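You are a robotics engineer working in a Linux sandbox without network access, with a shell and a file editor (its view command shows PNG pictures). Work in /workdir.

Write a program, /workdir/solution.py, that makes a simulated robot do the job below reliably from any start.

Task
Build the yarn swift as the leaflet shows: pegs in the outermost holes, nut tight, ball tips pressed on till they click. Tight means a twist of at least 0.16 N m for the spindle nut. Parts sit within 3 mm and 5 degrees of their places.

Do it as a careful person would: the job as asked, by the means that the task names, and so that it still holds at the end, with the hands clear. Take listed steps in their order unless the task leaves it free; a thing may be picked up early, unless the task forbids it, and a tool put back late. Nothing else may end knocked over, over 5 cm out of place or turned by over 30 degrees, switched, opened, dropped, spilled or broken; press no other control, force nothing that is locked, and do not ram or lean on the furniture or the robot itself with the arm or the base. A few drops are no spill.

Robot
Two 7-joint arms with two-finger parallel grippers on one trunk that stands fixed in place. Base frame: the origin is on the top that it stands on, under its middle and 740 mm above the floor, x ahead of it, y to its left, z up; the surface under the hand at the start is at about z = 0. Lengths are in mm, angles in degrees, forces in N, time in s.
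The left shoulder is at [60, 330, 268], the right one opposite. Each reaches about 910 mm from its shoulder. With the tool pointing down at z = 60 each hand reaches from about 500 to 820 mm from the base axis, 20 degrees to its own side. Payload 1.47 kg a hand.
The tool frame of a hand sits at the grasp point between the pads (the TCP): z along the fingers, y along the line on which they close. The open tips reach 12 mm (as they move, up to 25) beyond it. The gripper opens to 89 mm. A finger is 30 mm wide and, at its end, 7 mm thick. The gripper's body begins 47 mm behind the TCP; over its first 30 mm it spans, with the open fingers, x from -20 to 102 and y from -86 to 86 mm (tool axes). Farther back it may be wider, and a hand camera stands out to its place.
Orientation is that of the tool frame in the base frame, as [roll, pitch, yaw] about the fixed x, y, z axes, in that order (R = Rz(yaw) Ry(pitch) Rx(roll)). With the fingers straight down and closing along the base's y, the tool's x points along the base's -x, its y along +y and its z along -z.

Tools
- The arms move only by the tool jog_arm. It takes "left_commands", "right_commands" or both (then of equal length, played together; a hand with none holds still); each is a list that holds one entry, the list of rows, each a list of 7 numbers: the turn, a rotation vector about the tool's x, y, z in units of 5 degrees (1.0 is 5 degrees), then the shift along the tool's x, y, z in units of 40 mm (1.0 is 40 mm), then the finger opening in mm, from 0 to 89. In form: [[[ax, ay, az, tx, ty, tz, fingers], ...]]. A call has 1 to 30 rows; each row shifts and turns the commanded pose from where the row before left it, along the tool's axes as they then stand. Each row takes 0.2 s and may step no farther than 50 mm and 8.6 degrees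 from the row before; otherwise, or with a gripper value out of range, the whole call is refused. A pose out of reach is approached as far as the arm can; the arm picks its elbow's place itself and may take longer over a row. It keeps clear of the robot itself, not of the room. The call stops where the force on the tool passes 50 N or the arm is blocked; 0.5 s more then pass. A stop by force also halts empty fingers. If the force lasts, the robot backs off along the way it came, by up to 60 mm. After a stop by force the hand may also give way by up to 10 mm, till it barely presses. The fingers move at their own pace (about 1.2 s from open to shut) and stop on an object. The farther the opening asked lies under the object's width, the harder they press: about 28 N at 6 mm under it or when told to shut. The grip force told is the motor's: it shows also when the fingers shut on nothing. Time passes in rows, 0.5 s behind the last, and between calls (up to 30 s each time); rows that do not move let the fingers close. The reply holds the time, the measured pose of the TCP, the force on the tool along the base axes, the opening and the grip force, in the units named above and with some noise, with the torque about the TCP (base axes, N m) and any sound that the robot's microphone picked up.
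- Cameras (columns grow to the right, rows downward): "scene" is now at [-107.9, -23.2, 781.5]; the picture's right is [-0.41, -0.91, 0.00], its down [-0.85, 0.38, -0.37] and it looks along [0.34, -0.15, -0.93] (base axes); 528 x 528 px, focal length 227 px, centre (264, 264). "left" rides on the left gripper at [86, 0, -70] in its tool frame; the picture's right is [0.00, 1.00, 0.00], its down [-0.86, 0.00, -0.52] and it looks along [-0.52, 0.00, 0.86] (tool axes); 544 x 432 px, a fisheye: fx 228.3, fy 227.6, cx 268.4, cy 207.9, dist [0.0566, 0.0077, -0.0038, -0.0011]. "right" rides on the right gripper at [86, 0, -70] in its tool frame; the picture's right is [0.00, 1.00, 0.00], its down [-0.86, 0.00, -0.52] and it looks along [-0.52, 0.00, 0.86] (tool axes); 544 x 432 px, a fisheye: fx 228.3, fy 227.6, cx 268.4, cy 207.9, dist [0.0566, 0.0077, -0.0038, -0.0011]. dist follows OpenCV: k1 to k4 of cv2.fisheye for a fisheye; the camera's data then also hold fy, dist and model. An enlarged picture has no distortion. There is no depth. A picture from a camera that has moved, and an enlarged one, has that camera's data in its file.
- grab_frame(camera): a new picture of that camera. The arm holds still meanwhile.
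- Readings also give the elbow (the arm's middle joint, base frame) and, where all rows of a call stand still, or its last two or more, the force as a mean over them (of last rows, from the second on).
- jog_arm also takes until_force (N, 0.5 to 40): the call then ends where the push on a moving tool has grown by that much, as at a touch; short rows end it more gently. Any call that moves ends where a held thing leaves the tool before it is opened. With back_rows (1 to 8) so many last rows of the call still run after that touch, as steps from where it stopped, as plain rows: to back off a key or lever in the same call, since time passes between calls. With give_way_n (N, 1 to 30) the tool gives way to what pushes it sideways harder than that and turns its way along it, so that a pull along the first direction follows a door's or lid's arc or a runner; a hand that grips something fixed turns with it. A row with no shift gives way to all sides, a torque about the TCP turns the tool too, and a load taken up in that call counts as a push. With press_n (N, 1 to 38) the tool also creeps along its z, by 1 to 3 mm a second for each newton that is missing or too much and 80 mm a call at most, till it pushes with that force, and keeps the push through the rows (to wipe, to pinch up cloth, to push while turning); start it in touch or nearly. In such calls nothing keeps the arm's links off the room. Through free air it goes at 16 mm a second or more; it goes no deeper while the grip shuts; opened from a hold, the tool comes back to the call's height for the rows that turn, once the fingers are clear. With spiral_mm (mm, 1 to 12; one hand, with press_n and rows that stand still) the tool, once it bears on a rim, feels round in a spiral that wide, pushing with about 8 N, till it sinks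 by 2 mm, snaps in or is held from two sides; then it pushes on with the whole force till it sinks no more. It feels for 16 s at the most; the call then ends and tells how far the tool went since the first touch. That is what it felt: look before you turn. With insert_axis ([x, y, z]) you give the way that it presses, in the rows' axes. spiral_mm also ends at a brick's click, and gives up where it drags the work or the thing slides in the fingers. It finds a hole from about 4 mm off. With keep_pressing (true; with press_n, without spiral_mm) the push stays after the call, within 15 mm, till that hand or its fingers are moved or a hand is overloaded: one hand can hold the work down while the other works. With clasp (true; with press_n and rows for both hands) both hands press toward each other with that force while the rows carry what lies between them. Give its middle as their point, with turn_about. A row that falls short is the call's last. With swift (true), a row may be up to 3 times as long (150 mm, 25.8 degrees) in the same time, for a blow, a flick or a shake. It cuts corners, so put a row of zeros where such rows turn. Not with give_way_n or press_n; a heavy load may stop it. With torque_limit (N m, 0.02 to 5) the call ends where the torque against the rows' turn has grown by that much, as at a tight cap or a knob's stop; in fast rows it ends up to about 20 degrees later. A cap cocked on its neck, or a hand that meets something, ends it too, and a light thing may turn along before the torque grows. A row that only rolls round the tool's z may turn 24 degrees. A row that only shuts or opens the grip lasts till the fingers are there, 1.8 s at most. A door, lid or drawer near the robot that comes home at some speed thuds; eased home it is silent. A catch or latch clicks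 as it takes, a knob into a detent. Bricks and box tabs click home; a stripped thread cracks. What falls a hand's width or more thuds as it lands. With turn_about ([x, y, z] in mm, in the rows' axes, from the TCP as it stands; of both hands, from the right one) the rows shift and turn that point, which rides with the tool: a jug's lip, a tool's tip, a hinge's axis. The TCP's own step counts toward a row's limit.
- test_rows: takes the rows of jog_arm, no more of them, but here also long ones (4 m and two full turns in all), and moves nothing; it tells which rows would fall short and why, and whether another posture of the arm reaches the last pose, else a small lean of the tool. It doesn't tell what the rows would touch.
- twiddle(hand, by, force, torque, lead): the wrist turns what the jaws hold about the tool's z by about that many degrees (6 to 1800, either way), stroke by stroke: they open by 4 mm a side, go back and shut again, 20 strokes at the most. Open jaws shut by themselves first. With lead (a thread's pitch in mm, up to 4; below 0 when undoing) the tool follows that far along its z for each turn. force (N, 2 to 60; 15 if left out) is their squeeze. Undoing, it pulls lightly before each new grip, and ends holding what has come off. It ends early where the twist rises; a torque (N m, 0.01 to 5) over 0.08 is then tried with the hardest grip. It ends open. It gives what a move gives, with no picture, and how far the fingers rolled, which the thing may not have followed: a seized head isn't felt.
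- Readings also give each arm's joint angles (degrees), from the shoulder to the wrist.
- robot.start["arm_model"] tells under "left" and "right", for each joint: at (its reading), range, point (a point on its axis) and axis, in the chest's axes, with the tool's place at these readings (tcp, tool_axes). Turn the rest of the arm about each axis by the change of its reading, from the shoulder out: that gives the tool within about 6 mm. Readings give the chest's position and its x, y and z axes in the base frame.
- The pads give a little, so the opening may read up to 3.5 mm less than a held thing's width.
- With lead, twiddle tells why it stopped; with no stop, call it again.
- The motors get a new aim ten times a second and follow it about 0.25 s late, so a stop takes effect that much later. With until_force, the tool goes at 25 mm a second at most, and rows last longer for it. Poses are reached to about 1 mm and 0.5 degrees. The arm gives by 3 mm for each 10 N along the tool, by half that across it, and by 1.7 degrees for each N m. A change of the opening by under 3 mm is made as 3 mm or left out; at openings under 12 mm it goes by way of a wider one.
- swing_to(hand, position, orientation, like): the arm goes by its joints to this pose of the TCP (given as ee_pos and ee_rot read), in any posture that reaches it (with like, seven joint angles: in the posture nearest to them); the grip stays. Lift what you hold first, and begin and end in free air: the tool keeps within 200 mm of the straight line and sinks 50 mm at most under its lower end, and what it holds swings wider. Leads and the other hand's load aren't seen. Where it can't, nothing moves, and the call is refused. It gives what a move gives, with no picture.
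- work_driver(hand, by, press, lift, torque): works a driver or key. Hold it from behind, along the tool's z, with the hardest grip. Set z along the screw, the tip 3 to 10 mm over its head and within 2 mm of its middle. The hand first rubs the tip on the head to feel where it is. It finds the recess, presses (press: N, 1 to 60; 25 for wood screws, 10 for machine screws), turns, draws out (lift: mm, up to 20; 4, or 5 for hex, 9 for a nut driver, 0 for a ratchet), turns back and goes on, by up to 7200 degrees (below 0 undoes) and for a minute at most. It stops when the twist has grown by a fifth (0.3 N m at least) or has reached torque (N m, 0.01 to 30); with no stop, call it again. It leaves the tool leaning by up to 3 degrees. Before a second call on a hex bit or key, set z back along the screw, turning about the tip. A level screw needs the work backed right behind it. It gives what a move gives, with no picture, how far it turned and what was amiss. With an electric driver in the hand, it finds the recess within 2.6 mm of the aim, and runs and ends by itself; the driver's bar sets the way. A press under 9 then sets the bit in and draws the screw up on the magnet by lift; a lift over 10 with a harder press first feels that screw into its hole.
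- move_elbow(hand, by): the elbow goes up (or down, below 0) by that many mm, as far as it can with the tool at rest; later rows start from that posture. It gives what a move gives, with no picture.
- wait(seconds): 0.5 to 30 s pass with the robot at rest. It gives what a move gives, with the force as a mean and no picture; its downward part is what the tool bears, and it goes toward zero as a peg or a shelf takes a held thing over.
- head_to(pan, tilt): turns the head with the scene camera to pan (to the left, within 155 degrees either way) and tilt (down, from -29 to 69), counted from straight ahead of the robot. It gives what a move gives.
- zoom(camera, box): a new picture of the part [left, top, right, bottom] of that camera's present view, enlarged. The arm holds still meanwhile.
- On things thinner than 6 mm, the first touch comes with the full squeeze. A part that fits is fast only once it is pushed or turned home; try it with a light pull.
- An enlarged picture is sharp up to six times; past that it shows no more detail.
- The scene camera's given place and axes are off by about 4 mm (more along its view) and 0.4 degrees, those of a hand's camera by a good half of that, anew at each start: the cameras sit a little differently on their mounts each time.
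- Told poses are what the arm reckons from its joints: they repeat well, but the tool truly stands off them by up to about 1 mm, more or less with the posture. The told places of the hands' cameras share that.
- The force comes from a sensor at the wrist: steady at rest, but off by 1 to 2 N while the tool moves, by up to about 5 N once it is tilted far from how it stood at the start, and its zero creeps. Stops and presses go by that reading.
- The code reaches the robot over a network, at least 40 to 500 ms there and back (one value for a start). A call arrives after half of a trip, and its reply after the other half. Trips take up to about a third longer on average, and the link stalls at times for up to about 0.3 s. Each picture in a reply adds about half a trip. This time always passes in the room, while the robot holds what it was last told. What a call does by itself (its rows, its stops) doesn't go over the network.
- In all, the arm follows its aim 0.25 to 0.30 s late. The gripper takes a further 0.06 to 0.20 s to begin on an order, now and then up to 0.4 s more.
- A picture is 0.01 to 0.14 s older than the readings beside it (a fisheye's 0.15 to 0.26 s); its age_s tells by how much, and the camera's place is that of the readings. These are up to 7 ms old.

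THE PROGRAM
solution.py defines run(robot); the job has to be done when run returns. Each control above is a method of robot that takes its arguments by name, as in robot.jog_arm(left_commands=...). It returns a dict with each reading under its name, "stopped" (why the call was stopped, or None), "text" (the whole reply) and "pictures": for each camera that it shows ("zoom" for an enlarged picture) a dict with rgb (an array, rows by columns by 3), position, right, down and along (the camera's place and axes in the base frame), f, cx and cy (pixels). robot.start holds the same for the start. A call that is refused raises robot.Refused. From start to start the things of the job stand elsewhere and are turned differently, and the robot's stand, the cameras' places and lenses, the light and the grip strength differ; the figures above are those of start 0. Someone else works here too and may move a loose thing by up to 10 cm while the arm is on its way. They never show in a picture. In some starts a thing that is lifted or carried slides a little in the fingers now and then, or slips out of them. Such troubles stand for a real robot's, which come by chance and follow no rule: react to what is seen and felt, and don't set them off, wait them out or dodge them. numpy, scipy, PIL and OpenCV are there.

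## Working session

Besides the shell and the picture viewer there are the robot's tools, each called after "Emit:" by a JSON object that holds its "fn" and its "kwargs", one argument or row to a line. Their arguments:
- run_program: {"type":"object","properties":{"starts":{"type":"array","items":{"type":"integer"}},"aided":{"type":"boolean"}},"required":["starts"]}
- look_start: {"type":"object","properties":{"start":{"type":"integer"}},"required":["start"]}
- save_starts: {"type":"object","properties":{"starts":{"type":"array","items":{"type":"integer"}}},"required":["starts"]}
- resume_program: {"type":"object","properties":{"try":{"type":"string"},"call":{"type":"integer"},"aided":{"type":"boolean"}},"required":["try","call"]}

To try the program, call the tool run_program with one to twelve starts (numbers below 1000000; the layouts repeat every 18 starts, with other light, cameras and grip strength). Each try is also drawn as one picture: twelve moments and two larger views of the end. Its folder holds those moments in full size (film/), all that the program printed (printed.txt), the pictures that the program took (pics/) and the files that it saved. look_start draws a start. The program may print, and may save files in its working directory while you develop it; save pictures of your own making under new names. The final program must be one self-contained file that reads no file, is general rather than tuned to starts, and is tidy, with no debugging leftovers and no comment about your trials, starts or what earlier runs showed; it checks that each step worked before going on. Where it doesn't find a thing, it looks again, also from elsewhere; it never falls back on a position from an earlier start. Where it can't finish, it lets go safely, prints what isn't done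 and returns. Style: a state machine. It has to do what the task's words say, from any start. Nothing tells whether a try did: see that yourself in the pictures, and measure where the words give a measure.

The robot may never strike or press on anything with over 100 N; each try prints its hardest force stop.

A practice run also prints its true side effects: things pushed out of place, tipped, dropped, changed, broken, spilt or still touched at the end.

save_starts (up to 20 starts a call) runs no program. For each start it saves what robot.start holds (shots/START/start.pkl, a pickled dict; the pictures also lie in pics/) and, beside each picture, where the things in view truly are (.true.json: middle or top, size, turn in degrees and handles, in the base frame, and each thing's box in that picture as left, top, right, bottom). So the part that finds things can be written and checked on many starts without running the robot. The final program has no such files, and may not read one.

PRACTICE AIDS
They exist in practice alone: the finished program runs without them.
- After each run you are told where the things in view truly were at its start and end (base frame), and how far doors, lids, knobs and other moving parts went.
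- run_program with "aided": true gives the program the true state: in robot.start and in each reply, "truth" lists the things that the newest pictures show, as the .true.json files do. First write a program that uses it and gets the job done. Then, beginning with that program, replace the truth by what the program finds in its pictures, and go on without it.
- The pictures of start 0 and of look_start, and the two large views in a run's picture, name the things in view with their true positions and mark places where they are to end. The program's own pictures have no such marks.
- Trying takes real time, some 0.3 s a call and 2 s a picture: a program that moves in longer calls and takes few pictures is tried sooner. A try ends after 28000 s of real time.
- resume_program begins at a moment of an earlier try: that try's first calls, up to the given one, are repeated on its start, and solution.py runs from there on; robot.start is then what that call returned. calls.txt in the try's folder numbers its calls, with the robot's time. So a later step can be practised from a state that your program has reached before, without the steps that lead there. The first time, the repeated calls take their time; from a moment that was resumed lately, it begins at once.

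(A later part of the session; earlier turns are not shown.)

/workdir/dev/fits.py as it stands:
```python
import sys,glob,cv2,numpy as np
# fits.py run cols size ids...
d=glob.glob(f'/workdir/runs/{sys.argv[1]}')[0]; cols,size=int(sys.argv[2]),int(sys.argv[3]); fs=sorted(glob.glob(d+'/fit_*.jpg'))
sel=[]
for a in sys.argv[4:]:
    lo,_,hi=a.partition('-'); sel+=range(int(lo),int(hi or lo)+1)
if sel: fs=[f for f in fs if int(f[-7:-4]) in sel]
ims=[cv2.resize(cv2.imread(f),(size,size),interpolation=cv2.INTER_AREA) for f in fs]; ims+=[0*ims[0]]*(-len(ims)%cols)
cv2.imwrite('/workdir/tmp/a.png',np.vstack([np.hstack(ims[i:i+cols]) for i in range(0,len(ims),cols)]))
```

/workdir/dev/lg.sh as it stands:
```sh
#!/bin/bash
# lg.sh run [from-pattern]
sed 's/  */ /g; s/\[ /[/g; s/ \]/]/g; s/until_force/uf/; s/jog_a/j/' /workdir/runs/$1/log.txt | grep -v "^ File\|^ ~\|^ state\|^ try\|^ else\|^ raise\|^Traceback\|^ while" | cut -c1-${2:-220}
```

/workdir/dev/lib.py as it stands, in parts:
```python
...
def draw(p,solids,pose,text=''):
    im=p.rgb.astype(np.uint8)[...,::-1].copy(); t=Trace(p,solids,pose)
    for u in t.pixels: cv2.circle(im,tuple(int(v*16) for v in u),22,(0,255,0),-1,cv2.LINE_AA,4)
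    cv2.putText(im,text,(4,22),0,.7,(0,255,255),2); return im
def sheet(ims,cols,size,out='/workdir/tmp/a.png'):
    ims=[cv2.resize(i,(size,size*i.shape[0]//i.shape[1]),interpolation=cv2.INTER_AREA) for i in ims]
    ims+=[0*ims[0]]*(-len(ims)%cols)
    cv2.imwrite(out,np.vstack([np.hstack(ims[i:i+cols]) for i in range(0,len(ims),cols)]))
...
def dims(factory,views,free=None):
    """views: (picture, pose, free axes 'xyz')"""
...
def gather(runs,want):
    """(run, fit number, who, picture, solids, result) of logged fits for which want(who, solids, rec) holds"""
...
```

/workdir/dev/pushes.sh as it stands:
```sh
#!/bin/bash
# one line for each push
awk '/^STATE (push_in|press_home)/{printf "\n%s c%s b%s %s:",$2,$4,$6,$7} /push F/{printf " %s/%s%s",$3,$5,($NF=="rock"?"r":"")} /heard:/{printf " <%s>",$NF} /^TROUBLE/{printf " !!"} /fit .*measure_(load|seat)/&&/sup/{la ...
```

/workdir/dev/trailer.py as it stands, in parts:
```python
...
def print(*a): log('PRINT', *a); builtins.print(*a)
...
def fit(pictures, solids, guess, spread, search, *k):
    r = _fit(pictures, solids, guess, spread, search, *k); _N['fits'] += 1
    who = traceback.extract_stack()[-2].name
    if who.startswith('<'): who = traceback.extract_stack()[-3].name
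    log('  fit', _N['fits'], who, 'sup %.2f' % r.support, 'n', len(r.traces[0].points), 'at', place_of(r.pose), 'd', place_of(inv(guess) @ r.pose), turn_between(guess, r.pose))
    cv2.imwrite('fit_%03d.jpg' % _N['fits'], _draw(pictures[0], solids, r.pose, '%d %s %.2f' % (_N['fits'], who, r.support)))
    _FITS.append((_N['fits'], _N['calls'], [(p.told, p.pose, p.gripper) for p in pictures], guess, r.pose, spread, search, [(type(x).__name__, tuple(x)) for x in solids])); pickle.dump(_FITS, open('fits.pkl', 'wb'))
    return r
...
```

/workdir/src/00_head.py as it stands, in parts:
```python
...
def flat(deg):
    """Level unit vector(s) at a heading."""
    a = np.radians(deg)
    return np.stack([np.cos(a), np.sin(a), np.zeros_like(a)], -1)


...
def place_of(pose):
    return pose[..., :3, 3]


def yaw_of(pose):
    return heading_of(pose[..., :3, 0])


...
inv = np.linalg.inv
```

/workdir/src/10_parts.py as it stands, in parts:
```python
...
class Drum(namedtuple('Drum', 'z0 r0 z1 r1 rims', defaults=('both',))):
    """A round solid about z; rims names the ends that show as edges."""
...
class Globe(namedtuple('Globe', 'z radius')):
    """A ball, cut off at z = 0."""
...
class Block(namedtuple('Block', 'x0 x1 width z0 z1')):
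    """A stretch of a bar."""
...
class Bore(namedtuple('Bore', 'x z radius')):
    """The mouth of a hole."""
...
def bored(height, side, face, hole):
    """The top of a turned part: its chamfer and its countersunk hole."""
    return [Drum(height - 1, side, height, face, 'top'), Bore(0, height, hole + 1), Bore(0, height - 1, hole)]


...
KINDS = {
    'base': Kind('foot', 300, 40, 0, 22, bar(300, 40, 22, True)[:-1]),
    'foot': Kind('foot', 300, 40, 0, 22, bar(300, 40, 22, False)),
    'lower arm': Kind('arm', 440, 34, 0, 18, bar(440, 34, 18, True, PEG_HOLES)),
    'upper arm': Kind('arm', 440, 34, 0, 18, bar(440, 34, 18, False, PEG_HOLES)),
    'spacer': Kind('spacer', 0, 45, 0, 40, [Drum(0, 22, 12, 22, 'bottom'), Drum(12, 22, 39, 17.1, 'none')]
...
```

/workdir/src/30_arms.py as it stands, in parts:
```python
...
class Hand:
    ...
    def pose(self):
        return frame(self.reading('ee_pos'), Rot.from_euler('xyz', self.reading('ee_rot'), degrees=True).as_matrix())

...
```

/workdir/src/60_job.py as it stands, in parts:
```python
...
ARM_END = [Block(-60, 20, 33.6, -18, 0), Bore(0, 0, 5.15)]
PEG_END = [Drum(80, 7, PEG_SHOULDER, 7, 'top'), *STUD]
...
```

View /workdir/tmp/a.png

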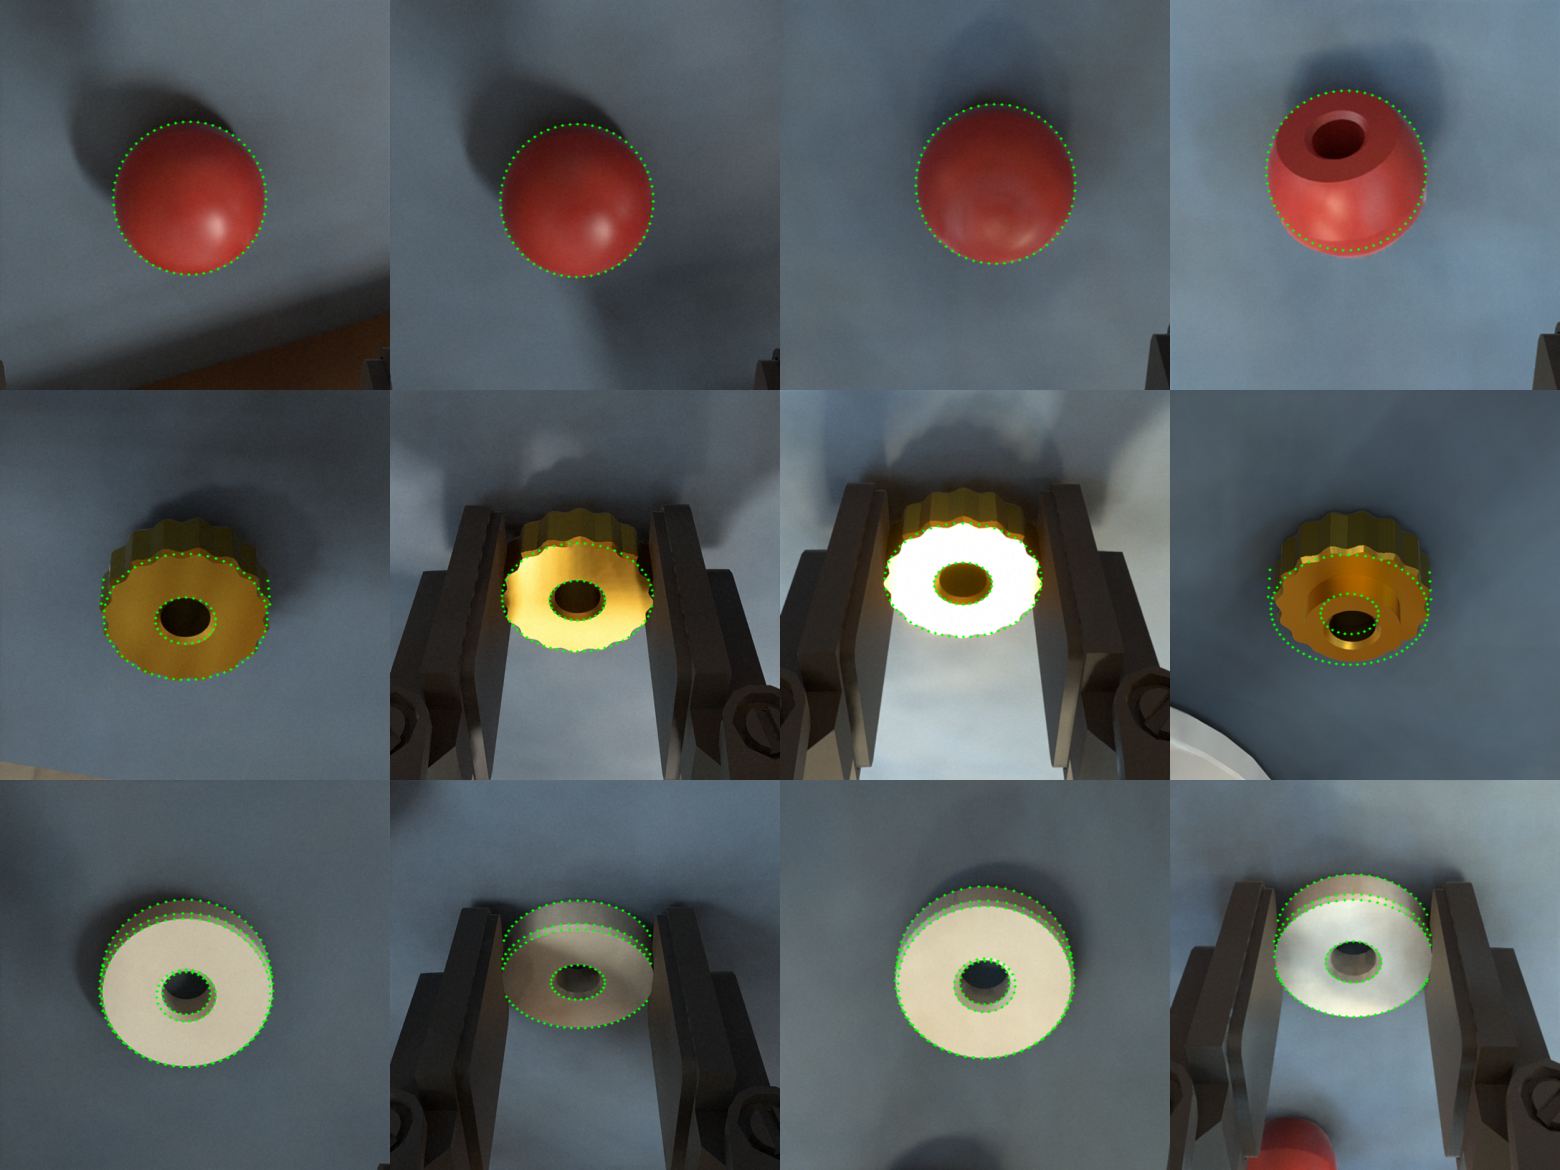

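```bash
cd /workdir && for s in 19 20 22 23 24 28 29 30 31 34 35; do echo -n "$s: "; dev/lg.sh 033_start$s 200 | grep -m1 "fit .*measure_cross" | cut -c1-110; done; dev/lg.sh 033_start34 260 | awk '/STATE start_nut/{f=1} /STATE choose.*built 8/{f=0} f' | grep -v "j r 2 \[27[67]\.. -23[34]\.. 125" | cut -c1-250 | head -50; ls runs/029_start16/pics | tail -5; dev/lg.sh 029_start16 150 | sed -n 28,52p
```

```text
19:  fit 61 measure_cross sup 0.53 n 287 at [277. 328. 70.] d [-0.4 0.7 0.] [0. 0. -0.]
20:  fit 54 measure_cross sup 0.47 n 279 at [322.7 -285.2 70.] d [-0.6 0.3 0.] [0. 0. 0.1]
22:  fit 54 measure_cross sup 0.47 n 308 at [270.9 -307.6 70.] d [-0.9 -0.2 0.] [0. 0. -0.]
23:  fit 55 measure_cross sup 0.55 n 295 at [275.9 368. 70.] d [-1.4 0. 0.] [0. 0. 0.3]
24:  fit 54 measure_cross sup 0.51 n 290 at [270.2 -295.7 70.] d [-1.2 0.4 0.] [0. 0. -0.]
28:  fit 53 measure_cross sup 0.46 n 289 at [317.6 204.4 70.] d [-0.8 1.5 0.] [0. 0. -0.5]
29:  fit 56 measure_cross sup 0.46 n 298 at [274.6 264.6 70.] d [0.7 0.8 0.] [0. 0. 0.]
30:  fit 58 measure_cross sup 0.57 n 303 at [243.1 -258.9 70.] d [-1.2 0.7 0.] [0. 0. 0.]
31:  fit 57 measure_cross sup 0.47 n 297 at [264.3 240.6 70.] d [-2.2 -1.3 0.] [0. 0. 0.1]
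34:  fit 55 measure_cross sup 0.47 n 456 at [276.6 -234. 70.] d [-0.1 0.6 0.] [0. 0. -0.4]
35:  fit 69 measure_cross sup 0.40 n 300 at [300.8 203. 70.] d [-2.8 1.3 0.] [0. 0. -0.2]
STATE start_nut call 235 built 7 nut
 236 358s j r 2 [277.2 -234.2 154.2] [179.9 0. 69.5] F [-0.2 0.1 -0.3] T [-1 -1 1] w 30.0 28.2
 237 359s j r 2 [277. -234.3 146.] [179.9 0. 69.5] F [0.1 0.1 -0.2] T [-1 3 2] w 30.0 27.7
 238 360s j r 1 [277. -233.6 154.4] [179.9 0. 69.5] F [-0.1 -0.1 -0.6] T [1 2 1] w 30.0 27.8
 239 361s j r 2 [276.9 -233.4 147.] [179.9 0. 69.5] F [0. 0. -0.2] T [1 2 2] w 30.0 28.2
 240 362s j r 1 [276.1 -233.9 154.1] [179.9 -0.1 69.5] F [0. 0. -0.6] T [-1 2 1] w 30.0 27.7
 241 363s j r 2 [277.1 -234.2 146.] [179.9 0. 69.5] F [-0.1 -0.1 -0.3] T [2 1 2] w 30.0 27.6
 242 366s j r 10 {'uf': 8} [276.7 -234.6 135.9] [179.9 0. 69.5] F [0. 0. -0.2] T [0 3 0] w 30.0 27.9
 243 368s j r 15 {'uf': 3} [276.8 -234.4 132.5] [179.9 0. 69.5] F [-0.3 -0.1 0.] T [0 2 2] w 30.0 27.8 stopped in row 7 (righ
STATE screw_down call 243 built 7 nut
 244 437s twidd r {'by': 1800, 'force': 15, 'torque': 0.07, 'lead': 1.25} [276.8 -233.8 128.5] [179.9 0. 169.3] F [0.1 -0.3 0.1] T [6 4 2] w 44.8 0.1 fingers rolled: 1160.0 strokes: 7
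 245 505s twidd r {'by': 1800, 'force': 15, 'torque': 0.07, 'lead': 1.25} [277. -233. 125.4] [-179.5 0.4 178.9] F [0.1 -0.1 0.2] T [1 5 2] w 44.8 0.1 fingers rolled: 890.0 strokes: 6
 246 530s twidd r {'by': 1800, 'force': 15, 'torque': 0.07, 'lead': 1.25} [276.6 -233.5 124.6] [-179.5 -0.3 -100.4] F [0.3 -0.1 0.2] T [4 6 2] w 44.8 0.0 fingers rolled: 83.0 strokes: 3 stopped: the twist at the wrist rose to the torque asked for
STATE tighten call 246 built 7 nut
 247 531s j r 1 [276.3 -234.3 125.7] [180. -0.2 -100.4] F [0.1 0. 0.2] T [1 3 2] w 44.8 0.1
 251 536s j r 2 [275.9 -234.3 125.5] [-180. -0.1 -109.1] F [0.8 0.4 -2.2] T [1 6 4] w 29.3 27.8
 255 541s j r 2 [276.7 -234. 125.5] [179.9 0.1 -121.2] F [0.2 0.1 -3.8] T [2 6 2] w 29.3 28.4
 265 552s j r 2 [276. -234.3 125.4] [179.9 0. -151.] F [0.2 0.2 -3.4] T [2 2 9] w 29.3 28.1
TROUBLE the nut does not get tight
PRINT the nut does not get tight
STATE recover call 268 built 7 nut
 270 560s j r 10 [276.2 -234.4 185.6] [179.9 0. -160.2] F [0.3 -0.2 0.2] T [4 5 2] w 44.5 0.0
STATE check call 270 built 7 nut
 271 561s j r 2 [276. -234.3 185.2] [179.9 -0.1 -160.2] F [0.2 -0.1 0.1] T [4 5 2] w 44.5 0.0
 272 562s j r 2 [276.1 -234.2 164.8] [179.9 -0.1 -160.2] F [0.2 0. 0.4] T [2 6 3] w 44.1 0.2
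 fit 52 check sup 0.79 n 90 at [277. -233.8 98.] d [1. -0.4 0.] [0. 0. 0.]
STATE find_nut call 273 built 7 nut
 fit 53 find_nut sup 0.77 n 90 at [277. -233.9 97.9] d [0.9 -0.4 -6.1] [0. 0. 0.]
 275 565s j r 19 [276.8 -234.3 168.9] [179.7 0. 151.9] F [0.2 -0.1 0.2] T [2 4 2] w 44.5 0.0 right hand out of reach, approached as far as the arm can: row 8 (row 8: the arm would meet the robot's body; short by 1.0 mm and 7.0 degrees)
 276 568s j r 13 {'uf': 8} [276.4 -233.7 119.7] [179.7 -0.1 152.] F [0.1 0. 0.3] T [2 4 1] w 44.1 0.0
STATE screw_down call 276 built 7 nut
 277 589s twidd r {'by': 1800, 'force': 15, 'torque': 0.07, 'lead': 1.25} [276.6 -233.5 120.5] [180. 0. -32.] F [0.2 0.1 0.1] T [0 4 1] w 44.8 0.1 fingers rolled: 1.0 strokes: 2 stopped: the twist at the wrist rose to the torque asked for
STATE tighten call 277 built 7 nut
 278 590s j r 3 [276.9 -235.2 126.1] [180. 0. -32.] F [0.2 0. 0.] T [1 6 1] w 44.8 0.0
 279 592s j r 2 [276.8 -234.1 126.] [180. -0.1 -32.] F [2.7 0.6 0.1] T [0 4 1] w 30.0 27.6
 280 593s j r 2 [276.8 -234.5 126.] [-179.9 0. -34.8] F [1.4 1.2 0.] T [1 7 17] w 30.0 28.1
 282 595s j r 2 [276.7 -234. 125.6] [179.8 -0.1 -40.8] F [0.4 0.7 0.] T [9 -1 10] w 29.6 27.7
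STATE check call 285 built 7 nut
 287 602s j r 3 [276.3 -235.3 165.4] [-179.8 -0.1 -49.9] F [0.3 0. 0.] T [2 6 1] w 42.0 0.1
 fit 54 check sup 0.90 n 90 at [277.2 -235.4 98.] d [-0.5 -1.1 0.] [0. 0. 0.]
STATE tick_off call 288 built 7 nut
STATE measure_cross call 288 built 8 nut
 289 604s j r 2 [276.3 -235.2 165.2] [-179.9 0. -49.9] F [0.2 0. 0.] T [3 6 1] w 69.9 0.0
 290 605s swing r [276.5 -234.4 200.] [180. 0.1 -20.8] F [0.2 0. 0.2] T [2 4 2] w 69.9 0.0
 fit 55 measure_cross sup 0.47 n 456 at [276.6 -234. 70.] d [-0.1 0.6 0.] [0. 0. -0.4]
 23 50s j r 2 [238.1 -236.3 85.7] [-179.9 14.9 48.2] F [0.4 -0.5 -0.1] T [-3 0 -1] w 8.0 27.8
 24 52s j r 6 [238.1 -235.8 109.9] [-179.8 14.9 48.2] F [0.1 0.1 -2.5] T [-3 3 -1] w 8.0 27.7
 25 54s j r 4 [237.7 -236.4 157.] [-179.9 14.8 48.3] F [0.1 0. 0.] T [-1 1 0] w 7.1 1.1
STATE bring call 25 built 0 base
 26 55s swing r [237.8 -236.2 155.6] [-179.8 14.9 48.2] F [0.2 -0.1 -0.1] T [1 2 -1] w 0.0 22.2 stopped (right hand): the held thing left the tool; th
TROUBLE the right arm was stopped: stopped (right hand): the held thing left the tool; the commanded pose is now the measured one
PRINT the right arm was stopped: stopped (right hand): the held thing left the tool; the commanded pose is now the measured one
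STATE recover call 26 built 0 base
 27 57s j r 2 [237.8 -236.2 155.6] [-179.8 14.9 48.2] F [0.1 -0.1 -0.1] T [0 2 0] w 21.9 0.0
 28 58s j r 3 [237.8 -236.2 171.] [-179.8 14.9 48.2] F [0.3 0. -0.3] T [-1 4 -1] w 21.9 0.1
STATE search call 28 built 0 
 29 60s swing r [309.8 -237.3 430.5] [-179.8 0.1 -0.2] F [0.3 -0.1 -0.1] T [0 4 1] w 21.9 0.0
STATE survey call 30 built 0 
 31 64s swing r [390.2 -465.8 443.7] [-179.9 0.2 -0.1] F [0. 0.2 -0.3] T [-2 0 1] w 21.9 0.1
 32 67s swing r [250.7 -739.3 429.6] [-180. -0.1 0.1] F [-0.1 0.1 -0.1] T [-1 -1 0] w 21.9 0.1
 34 70s swing r [250. -390.9 429.9] [-179.8 -0.1 0.1] F [-0.1 0.1 -0.2] T [0 0 0] w 21.9 0.0
 36 73s swing r [249.8 -39.9 430.2] [179.9 -0.1 0.1] F [0.3 0. 0.] T [1 5 0] w 21.9 0.0
 38 76s swing r [366.3 -337.4 499.3] [179.8 0. -30.] F [0. 0.3 -0.1] T [-5 0 1] w 21.9 0.0
 39 78s swing r [185.2 -545.9 560.1] [179.9 -0.1 -60.1] F [0.3 -0.2 0.4] T [4 3 0] w 21.9 0.1
 40 81s swing l [249.8 309.6 429.5] [179.8 -0.1 -0.1] F [0.2 0.1 0.] T [-1 4 1] w 88.7 0.0
TROUBLE the base was not found
PRINT the base was not found
STATE recover call 41 built 0 
 42 87s j l 3 [250. 310.1 445.1] [179.7 -0.1 0.] F [-0.3 0.5 -0.1] T [-8 -5 1] w 88.7 0.0
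STATE search call 42 built 0 ls: cannot access 'runs/029_start16/pics': No such file or directory
```

```bash
cd /workdir && for s in 19 20 22 23 24 28 29 30 31 34 35; do echo -n "$s: "; dev/lg.sh 033_start$s 260 | awk '/^STATE/{st=$2; if(st=="tighten")printf " | "} st=="tighten"&&/ j /{match($0,/F \[[^]]*\]/); f=substr($0,RSTART+3,RLENGTH-4); split(f,a," "); match($0,/T \[[^]]*\]/); t=substr($0,RSTART+3,RLENGTH-4); split(t,b," "); printf "%s(%.0f) ",b[3],a[3]} END{print ""}'; done; python3 dev/fits.py 033_start34 3 500 47 52 55; ls runs/029_start16 | head -20
```

```text
19:  | -1(-0) -1(-0) 23(-0) 
20:  | 0(0) -1(1) 16(0) 16(1) 18(1) 23(0) 23(0) 27(1) 
22:  | 2(-0) 2(-0) 21(-0) 30(-0) 
23:  | -1(0) -2(1) 13(0) 25(0) 
24:  | 1(-0) 1(1) 24(-0) 29(-0) 
28:  | 3(-0) 2(-0) 22(0) 25(-0) 28(-0) 
29:  | 0(-0) -1(0) 22(0) 26(0) 
30:  | -1(0) -1(0) 19(1) 28(0) 
31:  | -1(1) 0(0) 27(-0) 
34:  | 2(0) 2(0) 10(0) 14(0) 4(-2) 6(-3) 4(-4) 3(-3) 2(-4) 6(-4) 5(-4) 6(-3) 6(-4) 6(-4) 8(-4) 7(-4) 7(-4) 6(-4) 9(-3) 6(-4) 7(-4) 9(-3)  | 1(0) 1(0) 17(0) 19(0) 10(0) 7(0) 20(0) 25(0) 
35:  | -2(0) -2(0) 19(0) 26(0) 
calls.txt
film.png
fit_001.jpg
fit_002.jpg
fit_003.jpg
fit_004.jpg
fit_005.jpg
fit_006.jpg
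fits.pkl
log.txt
printed.txt
solution.py
state_0000.pkl
state_0011.pkl
state_0013.pkl
state_0017.pkl
state_0025.pkl
state_0026.pkl
state_0028.pkl
state_0030.pkl
```

View /workdir/tmp/a.png

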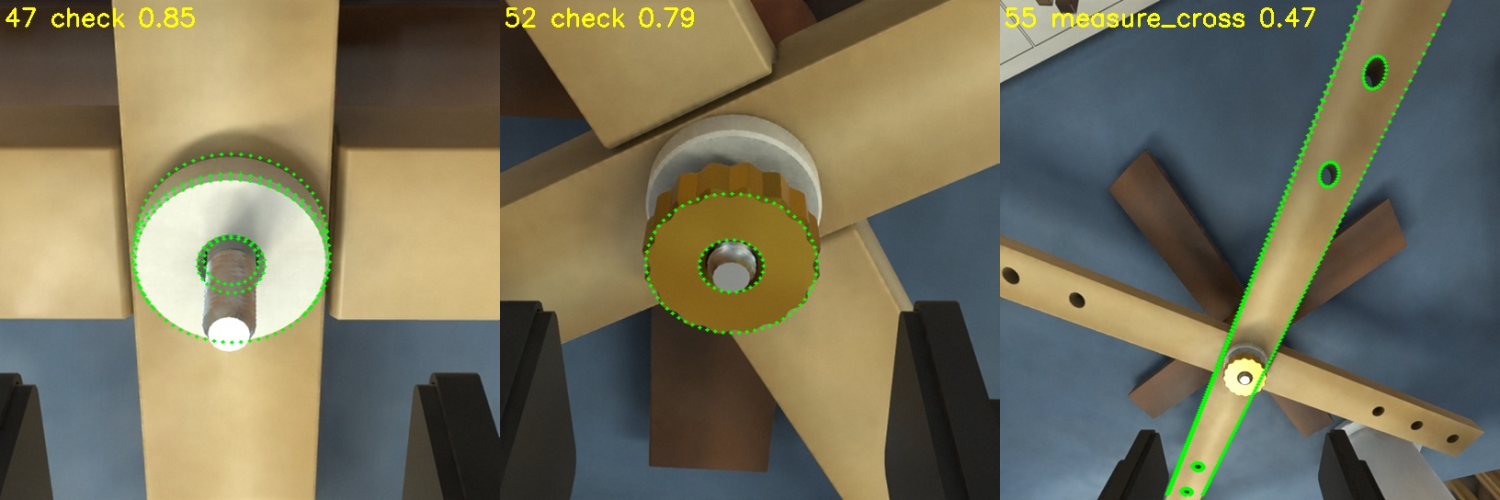

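```bash
cd /workdir && dev/pushes.sh 033_start20 | grep -i "ball" | cut -c1-260; dev/lg.sh 033_start20 170 | awk '/STATE push_in.*built 13/{c++} c==1' | head -24; for s in 19 22 23 28 29 35; do dev/pushes.sh 033_start$s | grep  "push_in.*ball" | cut -c1-120; done
```

```text
push_in c474 b12 ball: 0.7/11.5 1.6/8.7 2.6/8.2 3.6/7.2 4.7/6.8
press_home c483 b12 ball: 0.8/7.8 3.6/6.4 5.2/4.3 7.2/3.7 9.5/3.0 11.8/2.0 13.8/1.2 <snap> 13.6/-2.8
push_in c521 b13 ball: 0.4/12.2 1.6/9.1 2.6/8.1 3.5/7.4 4.3/7.0 5.4/6.4
press_home c535 b13 ball: <thud> 0.0/8.3 0.0/3.7 -0.1/1.1 0.4/-1.3 0.2/-3.2 0.3/-6.0 0.1/-6.1r 0.2/-5.9r 1.1/-8.2 0.1/-8.5r !! !!
push_in c578 b13 ball: 0.9/12.6 2.8/10.1 4.5/10.0 4.3/9.3r 5.3/9.2 5.6/9.0r !!
push_in c598 b13 ball: 0.6/12.3 3.4/10.3 5.5/9.8 4.7/9.1r 4.4/9.1r 5.7/9.1 !!
push_in c638 b13 ball: 1.0/12.4 3.0/10.1 4.9/9.9 4.7/9.3r 4.1/9.1r 5.2/9.0 !!
push_in c656 b13 ball: 0.6/12.7 2.3/9.8 4.2/9.5 4.6/9.3r 4.7/9.4r !!
push_in c689 b13 ball: 0.3/12.3 3.3/9.4 4.8/8.9 4.6/8.5r 4.5/8.4r
press_home c698 b13 ball: <thud> -0.2/7.8 0.1/3.0 0.0/0.6 0.0/-2.6 -0.2/-4.8 0.4/-6.3 0.1/-6.9r 0.4/-6.4r 0.3/-6.7r !!
STATE push_in call 521 built 13 ball
 522 883s j r 2 [181. -143.7 228.6] [180. -0.1 60.1] F [-0.1 0.3 0.7] T [-5 -1 1] w 26.8 27.8
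 523 884s j r 2 [181.2 -143.9 220.6] [180. 0. 60.1] F [0. 0. 0.1] T [-1 0 0] w 26.8 28.1
 524 885s j r 1 [181.1 -143.9 228.2] [180. -0.1 60.1] F [0. 0.4 0.2] T [-6 1 -1] w 26.8 28.1
 525 886s j r 2 [181.3 -143.9 220.4] [180. 0. 60.1] F [-0.4 0.1 0.2] T [-2 -6 0] w 26.8 27.9
 526 887s j r 1 [180.4 -143.2 228.2] [180. -0.1 60.1] F [-0.2 0.3 0.6] T [-4 -2 0] w 26.8 27.3
 527 888s j r 2 [180.5 -143.2 219.9] [180. 0. 60.1] F [-0.5 0.2 0.7] T [-3 -6 1] w 26.8 27.6
 528 890s j r 5 [180.8 -143.1 215.1] [180. -0.1 60.1] F [-0.2 0.6 0.8] T [-8 -1 0] w 26.8 27.9
 529 892s j r 10 [172.9 -136.8 201.] [175.8 0.8 60.] F [-0.1 0.4 1.2] T [-4 1 1] w 26.8 27.6
 push F 0.4 h 12.2 [0.7 -2.] 
 530 893s j r 2 [172.1 -133.9 197.2] [175.3 1.3 59.9] F [-0.1 0.4 2.4] T [-1 4 1] w 26.8 27.6
 push F 1.6 h 9.1 [-0. 0.9] 
 531 894s j r 2 [171.8 -134.2 195.8] [175.3 1.2 59.9] F [-0.4 0.6 3.4] T [-4 -1 2] w 26.8 27.9
 push F 2.6 h 8.1 [-0.2 0.5] 
 532 896s j r 2 [171.9 -134.3 194.8] [174.8 1.1 60.] F [-0.6 0.1 4.3] T [1 -5 2] w 26.8 27.7
 push F 3.5 h 7.4 [-0. 0.3] 
 533 897s j r 2 [172.2 -133.4 194.] [174.8 1.1 60.] F [-0.5 0.5 5.1] T [-1 -1 1] w 26.8 28.2
 push F 4.3 h 7.0 [0.4 1.1] 
 534 898s j r 2 [171.7 -134.2 193.1] [174.8 1.1 60.] F [-0.6 0.5 6.2] T [-1 -1 0] w 26.8 27.5
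 push F 5.4 h 6.4 [0. 0.1] 
 535 901s j r 12 [180.8 -143. 212.6] [-179.8 0. 60.2] F [0.2 0.6 0.7] T [-6 5 0] w 26.8 28.0
STATE press_home call 535 built 13 ball
 536 902s j r 2 [180.7 -143. 212.4] [-179.8 0. 60.2] F [0.3 0.5 0.6] T [-7 5 0] w 39.2 0.0
 537 904s j r 3 [180.3 -143.5 252.1] [-179.8 0. 60.2] F [-0.1 0.6 0.3] T [-8 -2 0] w 39.2 0.1 heard: thud
push_in c556 b12 ball: 0.3/12.0 1.4/9.0 2.5/8.5 3.5/7.1 4.2/6.8 5.0/6.4
push_in c612 b13 ball: 0.0/11.9 1.7/7.9 2.8/7.2 3.2/6.6 4.0/5.9 4.1/4.2 4.5/4.1
push_in c660 b14 ball: 0.4/12.6 1.5/9.4 2.6/8.2 2.9/7.0 3.3/6.2 4.2/6.1 4.9/5.4
push_in c715 b15 ball: 0.4/12.5 1.1/9.0 2.3/8.0 3.3/6.8 3.9/6.1 4.6/5.9
push_in c499 b12 ball: 0.5/12.5 1.8/9.2 2.2/8.6 3.1/7.8 3.9/7.3 5.0/6.8
push_in c551 b13 ball: 0.5/12.5 1.5/8.6 2.4/7.6 3.1/6.7 3.8/6.5 5.3/5.9
push_in c598 b14 ball: 0.6/11.9 2.2/9.1 3.1/8.6 3.9/7.9 4.5/7.4
push_in c654 b15 ball: 0.4/12.1 2.2/9.0 2.8/8.1 3.2/7.4 3.8/6.7 5.1/6.3
push_in c507 b12 ball: 0.3/11.5 1.7/8.6 2.5/7.7 3.4/7.0 4.0/6.5 4.3/5.9 5.3/5.5
push_in c558 b13 ball: 0.4/12.7 1.8/8.8 2.3/7.8 3.4/7.4 3.6/6.3 4.4/5.6 5.1/5.0
push_in c609 b14 ball: 0.1/12.5 1.9/9.1 2.6/8.1 2.7/7.1 3.4/6.6 3.7/6.1 4.5/5.5
push_in c658 b15 ball: 0.9/12.7 2.2/10.1 3.4/8.8 4.1/8.6 4.0/7.2r 4.1/7.3 4.7/6.7
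push_in c504 b12 ball: 0.8/11.9 1.5/9.0 2.6/8.2 3.2/7.8 3.9/7.1 4.7/6.9
push_in c552 b13 ball: -0.2/11.6 1.7/8.0 2.6/7.1 3.3/6.3 3.7/5.8 4.9/5.6
push_in c602 b14 ball: 0.6/12.2 1.5/8.0 1.9/7.4 2.1/6.6 3.0/5.9 3.9/5.4 3.9/4.0 4.2/4.0 4.7/3.4
push_in c652 b15 ball: 0.7/12.3 2.1/9.2 2.8/8.1 3.6/7.5 4.4/6.7 5.0/6.5
push_in c525 b12 ball: 0.1/11.2 1.5/8.7 2.7/7.8 4.0/6.9 4.7/6.7
push_in c576 b13 ball: 0.6/12.2 1.4/8.2 2.2/7.9 3.2/7.3 4.0/6.4 5.0/6.2
push_in c624 b14 ball: 0.3/13.1 1.9/8.7 2.5/7.2 2.9/6.1 3.1/5.7 3.8/4.6 3.8/4.2 4.5/3.4
push_in c679 b15 ball: 0.7/12.1 1.4/9.0 2.2/7.8 2.7/6.2 3.1/6.0 3.8/5.3 3.9/3.5 4.6/3.4
push_in c634 b12 ball: 0.9/12.1 2.0/9.3 2.8/8.4 3.4/7.8 4.4/7.5 5.7/7.1
push_in c688 b13 ball: 0.2/12.1 1.3/9.3 2.2/8.1 3.0/7.8 4.7/7.3
push_in c743 b14 ball: 0.4/11.9 1.7/9.3 2.1/8.0 2.7/7.1 3.3/6.8 3.9/6.1 4.5/5.9
push_in c802 b15 ball: 0.4/12.6 2.3/9.8 3.0/8.6 3.3/7.7 3.7/7.3 4.9/7.0
```

```bash
cd /workdir && cat > tmp/d3.py <<'E'
import sys; sys.path.insert(0,'dev')
from lib import *
np.set_printoptions(precision=1)
runs=sorted(glob.glob('runs/033_*'))
NEW=[Drum(78,6.8,89.4,6.8,'top'),Drum(89.4,3.8,97.8,3.8,'none'),Drum(97.8,3.8,99.4,2.85,'top')]
g=gather(runs,lambda w,S,r: w=='measure_seat' and S==PEG_END); ims=[]
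for s,n,w,P,S,X in g:
    f=fit([P],NEW,X,(5,5,0,0,0,0),(4,4,0)); z=fit([P],NEW,f.pose,(5,5,5,0,0,0),(0,0,0))
    d=(place_of(f.pose)-place_of(X)); tool=P.gripper[0]
    print(s,n,'shift along tool x %.1f y %.1f'%(d@flat(yaw_of(tool)),d@flat(yaw_of(tool)+90)),'sup %.2f'%f.support,'free z %.1f'%(z.pose[2,3]-88), end=' | ' if len(ims)%2==0 else '\n'); ims.append(draw(P,NEW,f.pose,f'{s} {n}'))
print()
g=gather(runs,lambda w,S,r: w=='measure_seat' and S==ARM_END); im2=[]; V=[]
for s,n,w,P,S,X in g:
    f=fit([P],ARM_END[1:],X,(5,5,0,0,0,0),(3,3,0)); d=place_of(inv(X)@f.pose); V.append((P,f.pose,'xy'))
    print(s,n,d[:2],'%.2f'%f.support,end=' | '); im2.append(draw(P,ARM_END,f.pose,f'{s} {n}'))
print()
def end(x=20,w=33.6,z=18,r=5.15): return [Block(-60,x,w,-z,0),Bore(0,0,r)]
import io,contextlib
b=io.StringIO()
with contextlib.redirect_stdout(b): dims(end,V[::2])
print(b.getvalue().split('\n')[0])
sheet(ims[4:12]+im2[::7][:8],4,390)
E
python3 tmp/d3.py
```

```text
19 85 shift along tool x -1.1 y -0.0 sup 0.94 free z 3.8 | 19 90 shift along tool x -2.0 y 0.0 sup 0.96 free z 3.2
19 95 shift along tool x -0.8 y -0.0 sup 0.95 free z 4.1 | 19 100 shift along tool x -2.0 y -0.1 sup 0.96 free z 2.6
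20 78 shift along tool x -1.2 y -0.0 sup 0.88 free z 4.0 | 20 83 shift along tool x -0.7 y -0.1 sup 0.88 free z 4.4
20 89 shift along tool x -0.6 y -0.1 sup 0.91 free z 4.6 | 20 92 shift along tool x -0.6 y -0.1 sup 0.93 free z 4.3
20 96 shift along tool x -0.7 y -0.1 sup 0.92 free z 4.0 | 20 99 shift along tool x -0.7 y -0.0 sup 0.91 free z 3.7
20 103 shift along tool x -0.7 y -0.1 sup 0.94 free z 4.0 | 22 78 shift along tool x -1.0 y 0.0 sup 0.91 free z 4.0
22 83 shift along tool x -0.8 y 0.0 sup 0.99 free z 2.9 | 22 88 shift along tool x -1.2 y 0.1 sup 0.90 free z 4.5
22 93 shift along tool x -0.8 y 0.1 sup 0.95 free z 3.7 | 23 79 shift along tool x -1.0 y 0.0 sup 0.93 free z 3.5
23 84 shift along tool x -2.0 y 0.0 sup 0.98 free z 3.0 | 23 89 shift along tool x -0.8 y -0.0 sup 0.91 free z 3.8
23 94 shift along tool x -1.3 y 0.2 sup 0.69 free z 7.9 | 28 77 shift along tool x -1.3 y -0.0 sup 0.86 free z 3.7
28 82 shift along tool x -0.6 y 0.0 sup 0.95 free z 5.0 | 28 87 shift along tool x -0.9 y -0.0 sup 0.94 free z 4.2
28 92 shift along tool x -1.8 y -0.0 sup 0.89 free z 4.1 | 29 80 shift along tool x -1.2 y 0.1 sup 0.93 free z 4.4
29 85 shift along tool x -0.9 y -0.1 sup 0.91 free z 4.8 | 29 90 shift along tool x -1.2 y -0.0 sup 0.91 free z 3.4
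29 95 shift along tool x -0.8 y 0.1 sup 0.98 free z 3.4 | 35 93 shift along tool x -0.8 y -0.1 sup 0.96 free z 6.0
35 98 shift along tool x -1.5 y 0.0 sup 0.79 free z 7.4 | 35 103 shift along tool x -1.0 y -0.1 sup 0.90 free z 5.3
35 108 shift along tool x -0.8 y 0.1 sup 0.87 free z 6.9 | 
19 65 [-0. -0.] 1.00 | 19 70 [ 0.1 -0. ] 1.00 | 19 75 [0.1 0. ] 1.00 | 19 80 [ 0.  -0.1] 1.00 | 20 58 [-0.2  0.1] 1.00 | 20 63 [0.1 0.1] 1.00 | 20 68 [-0. -0.] 1.00 | 20 73 [-0.1  0. ] 1.00 | 22 58 [ 0.  -0.1] 1.00 | 22 63 [-0.  0.] 1.00 | 22 68 [ 0.2 -0. ] 1.00 | 22 73 [-0.  -0.1] 1.00 | 23 59 [-0. -0.] 1.00 | 23 64 [ 0.2 -0. ] 1.00 | 23 69 [ 0.1 -0. ] 1.00 | 23 74 [ 0.  -0.1] 1.00 | 24 58 [0.2 0.1] 1.00 | 24 61 [0.4 0.1] 0.96 | 24 64 [0.2 0.1] 1.00 | 24 67 [0.3 0.1] 1.00 | 24 70 [0.2 0.1] 1.00 | 24 75 [-0.3 -0. ] 1.00 | 24 78 [-0.5 -0. ] 1.00 | 24 81 [-0.8  0. ] 1.00 | 28 57 [ 0.1 -0.2] 1.00 | 28 62 [-0. -0.] 1.00 | 28 67 [ 0.1 -0.2] 1.00 | 28 72 [0.1 0. ] 1.00 | 29 60 [ 0.2 -0.2] 1.00 | 29 65 [0.2 0.1] 1.00 | 29 70 [0.3 0.1] 1.00 | 29 75 [-0.1 -0. ] 1.00 | 30 62 [0.2 0.2] 1.00 | 30 67 [-0.5 -0. ] 1.00 | 30 70 [-0.7  0.1] 1.00 | 30 75 [ 0.2 -0. ] 1.00 | 31 61 [-1.7  0. ] 1.00 | 31 64 [-1.7 -0. ] 1.00 | 31 67 [-1.7  0. ] 1.00 | 31 70 [-1.7  0. ] 1.00 | 31 73 [-1.8  0.1] 1.00 | 31 76 [-1.7  0.1] 1.00 | 31 79 [-1.7  0.1] 1.00 | 34 60 [ 0. -0.] 1.00 | 34 65 [ 0.1 -0.1] 1.00 | 34 68 [ 0.2 -0.1] 1.00 | 35 73 [-0.1 -0.1] 1.00 | 35 78 [-1.4  0.1] 1.00 | 35 83 [-0.1 -0.2] 1.00 | 35 88 [-0.2 -0.3] 1.00 | 
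end {'x': 19.94, 'w': 33.85, 'z': 17.13, 'r': 4.98}
```

View /workdir/tmp/a.png

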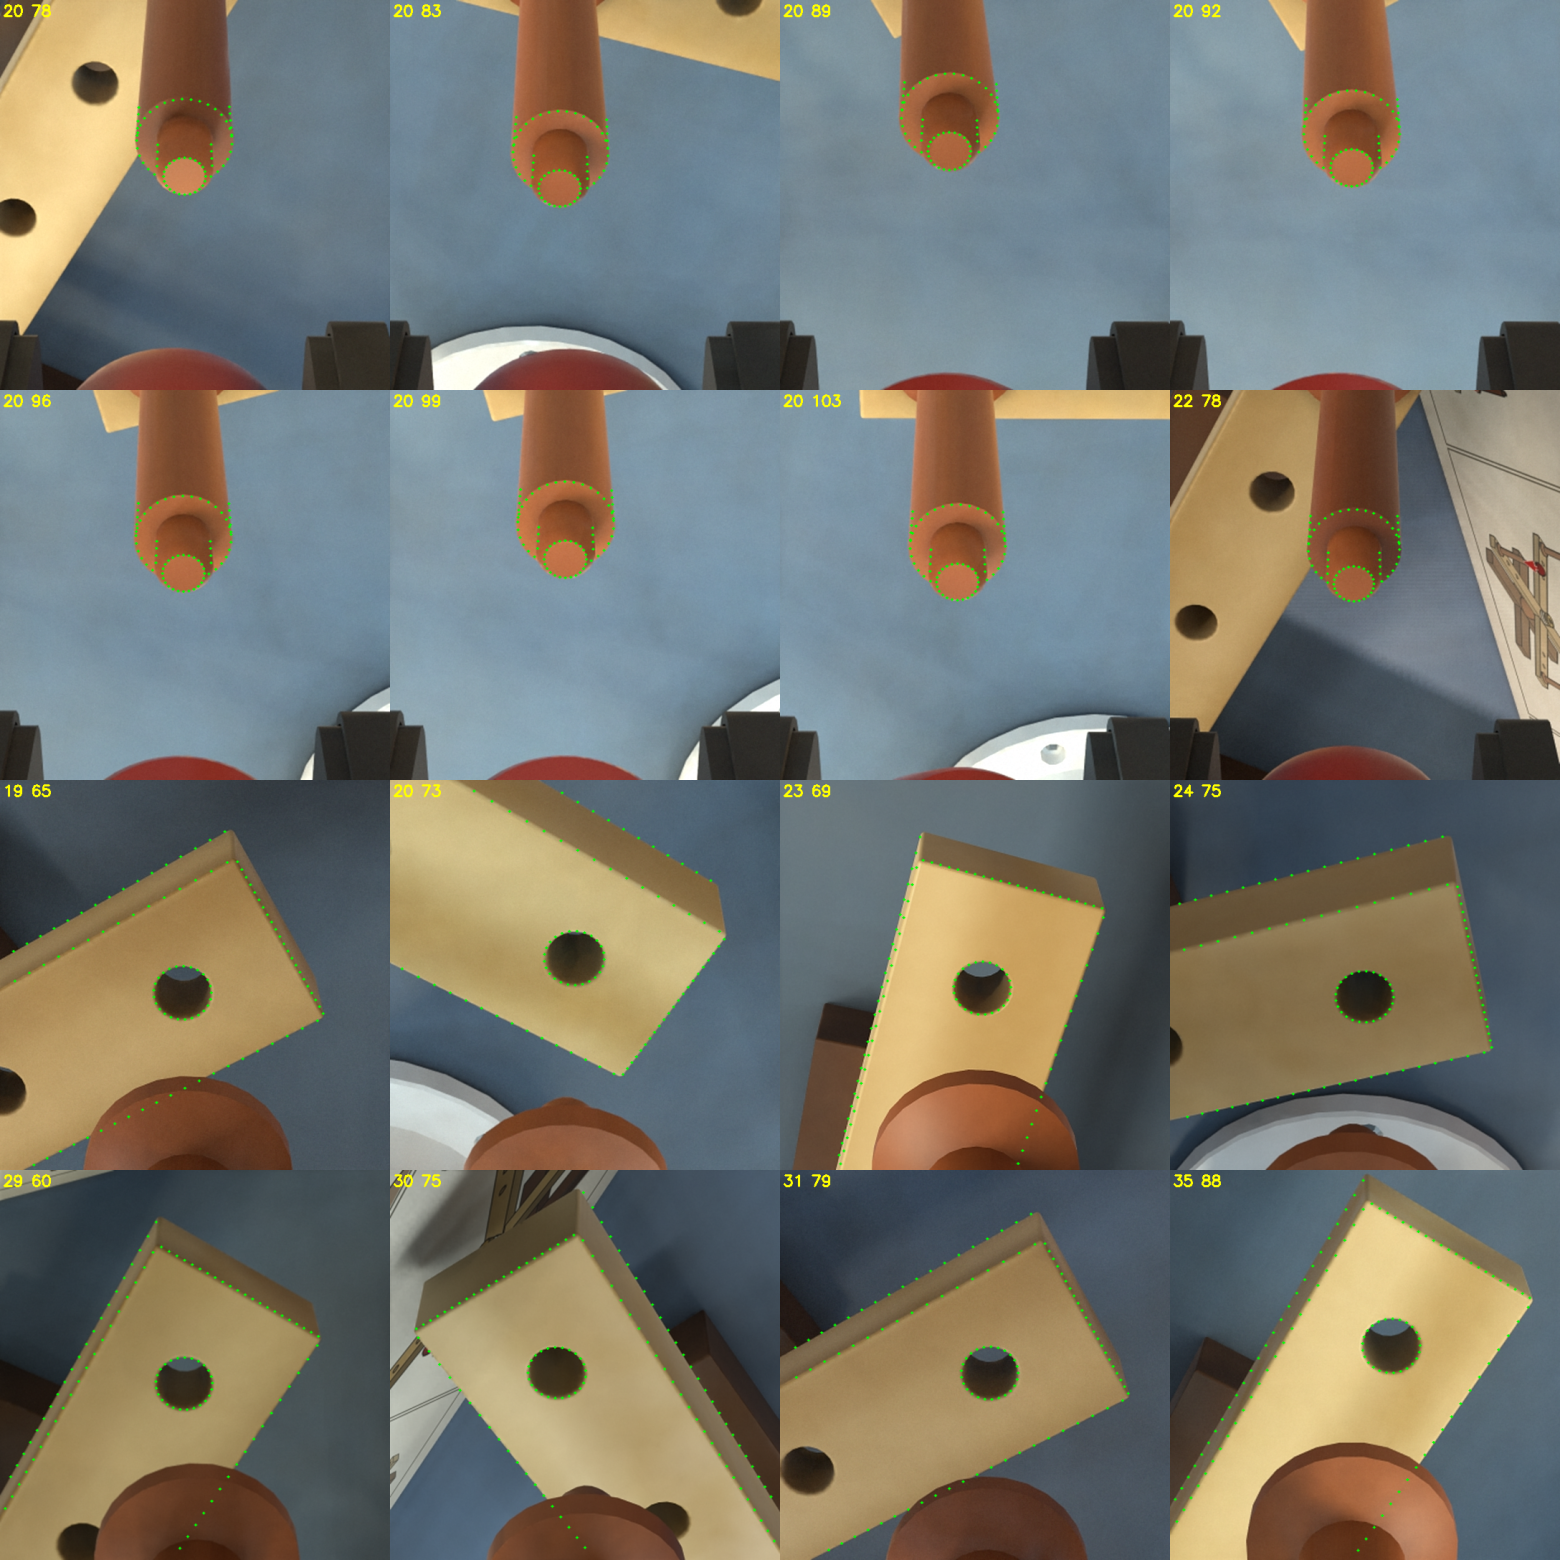

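```bash
cd /workdir && cat > tmp/d4.py <<'E'
import sys; sys.path.insert(0,'dev')
from lib import *
runs=sorted(glob.glob('runs/033_*'))
def check(name,models):
    g=gather(runs,lambda w,S,r: S==KINDS[name].solids and abs(r[4][2,3])<.6 and w in('fitted','measure_load'))
    pairs=[(a,b) for a,b in zip(g,g[1:]) if a[2]=='fitted' and b[2]=='measure_load' and a[0]==b[0] and b[1]==a[1]+1]
    for S in models:
        d=[];sup=[]
        for a,b in pairs:
            fa,fb=(fit([x[3]],S,b[5],(4,4,0,0,0,0),(2,2,0)) for x in(a,b)); d.append((place_of(fb.pose)-place_of(fa.pose))@flat(yaw_of(b[3].gripper[0]))); sup.append((fa.support,fb.support))
        print(name,S[0],len(d),'in-hand minus hover x %.2f +- %.2f'%(np.mean(d),np.std(d)),np.mean(sup,0))
check('ball',[KINDS['ball'].solids,[Globe(10,13.6),Drum(0,9.8,4,12.2,'bottom')],[Globe(10,13.7)]])
check('nut',[KINDS['nut'].solids,[Drum(0,8.5,4,8.5,'bottom'),Drum(4,14.8,13,14.8,'bottom'),Bore(0,0,5.3)]+bored(13.8,14.8,14.2,4.3)])
check('washer',[KINDS['washer'].solids,[Drum(0,16,6.5,16,'bottom')]+bored(7.6,16,15.55,4.45)])
check('spacer',[KINDS['spacer'].solids])
g=gather(['runs/033_start21','runs/033_start20'],lambda w,S,r: w=='fitted' and S in(KINDS['nut'].solids,KINDS['ball'].solids))
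pickle.dump(g,open('tmp/fallen.pkl','wb')); print([(x[0],x[1]) for x in g])
sheet([x[3].rgb.astype(np.uint8)[...,::-1] for x in g][1:],3,500)
E
python3 tmp/d4.py
```

```text
ball Globe(z=11, radius=13.5) 29 in-hand minus hover x -0.40 +- 0.72 [0.9  0.75]
ball Globe(z=10, radius=13.6) 29 in-hand minus hover x 0.08 +- 0.35 [0.92 0.91]
ball Globe(z=10, radius=13.7) 29 in-hand minus hover x 0.10 +- 0.48 [0.93 0.87]
nut Drum(z0=13, r0=14.5, z1=14, r1=14.1, rims='top') 11 in-hand minus hover x -0.22 +- 0.36 [0.93 0.94]
nut Drum(z0=0, r0=8.5, z1=4, r1=8.5, rims='bottom') 11 in-hand minus hover x -0.34 +- 0.36 [0.87 0.85]
washer Drum(z0=0, r0=16, z1=7, r1=16, rims='both') 25 in-hand minus hover x 0.13 +- 0.38 [0.93 0.88]
washer Drum(z0=0, r0=16, z1=6.5, r1=16, rims='bottom') 25 in-hand minus hover x -0.03 +- 0.35 [0.92 0.93]
spacer Drum(z0=0, r0=22, z1=12, r1=22, rims='bottom') 12 in-hand minus hover x 0.54 +- 0.36 [0.96 0.83]
[('21', 49), ('21', 50), ('20', 49), ('20', 75), ('20', 80), ('20', 86), ('20', 93), ('20', 100)]
```

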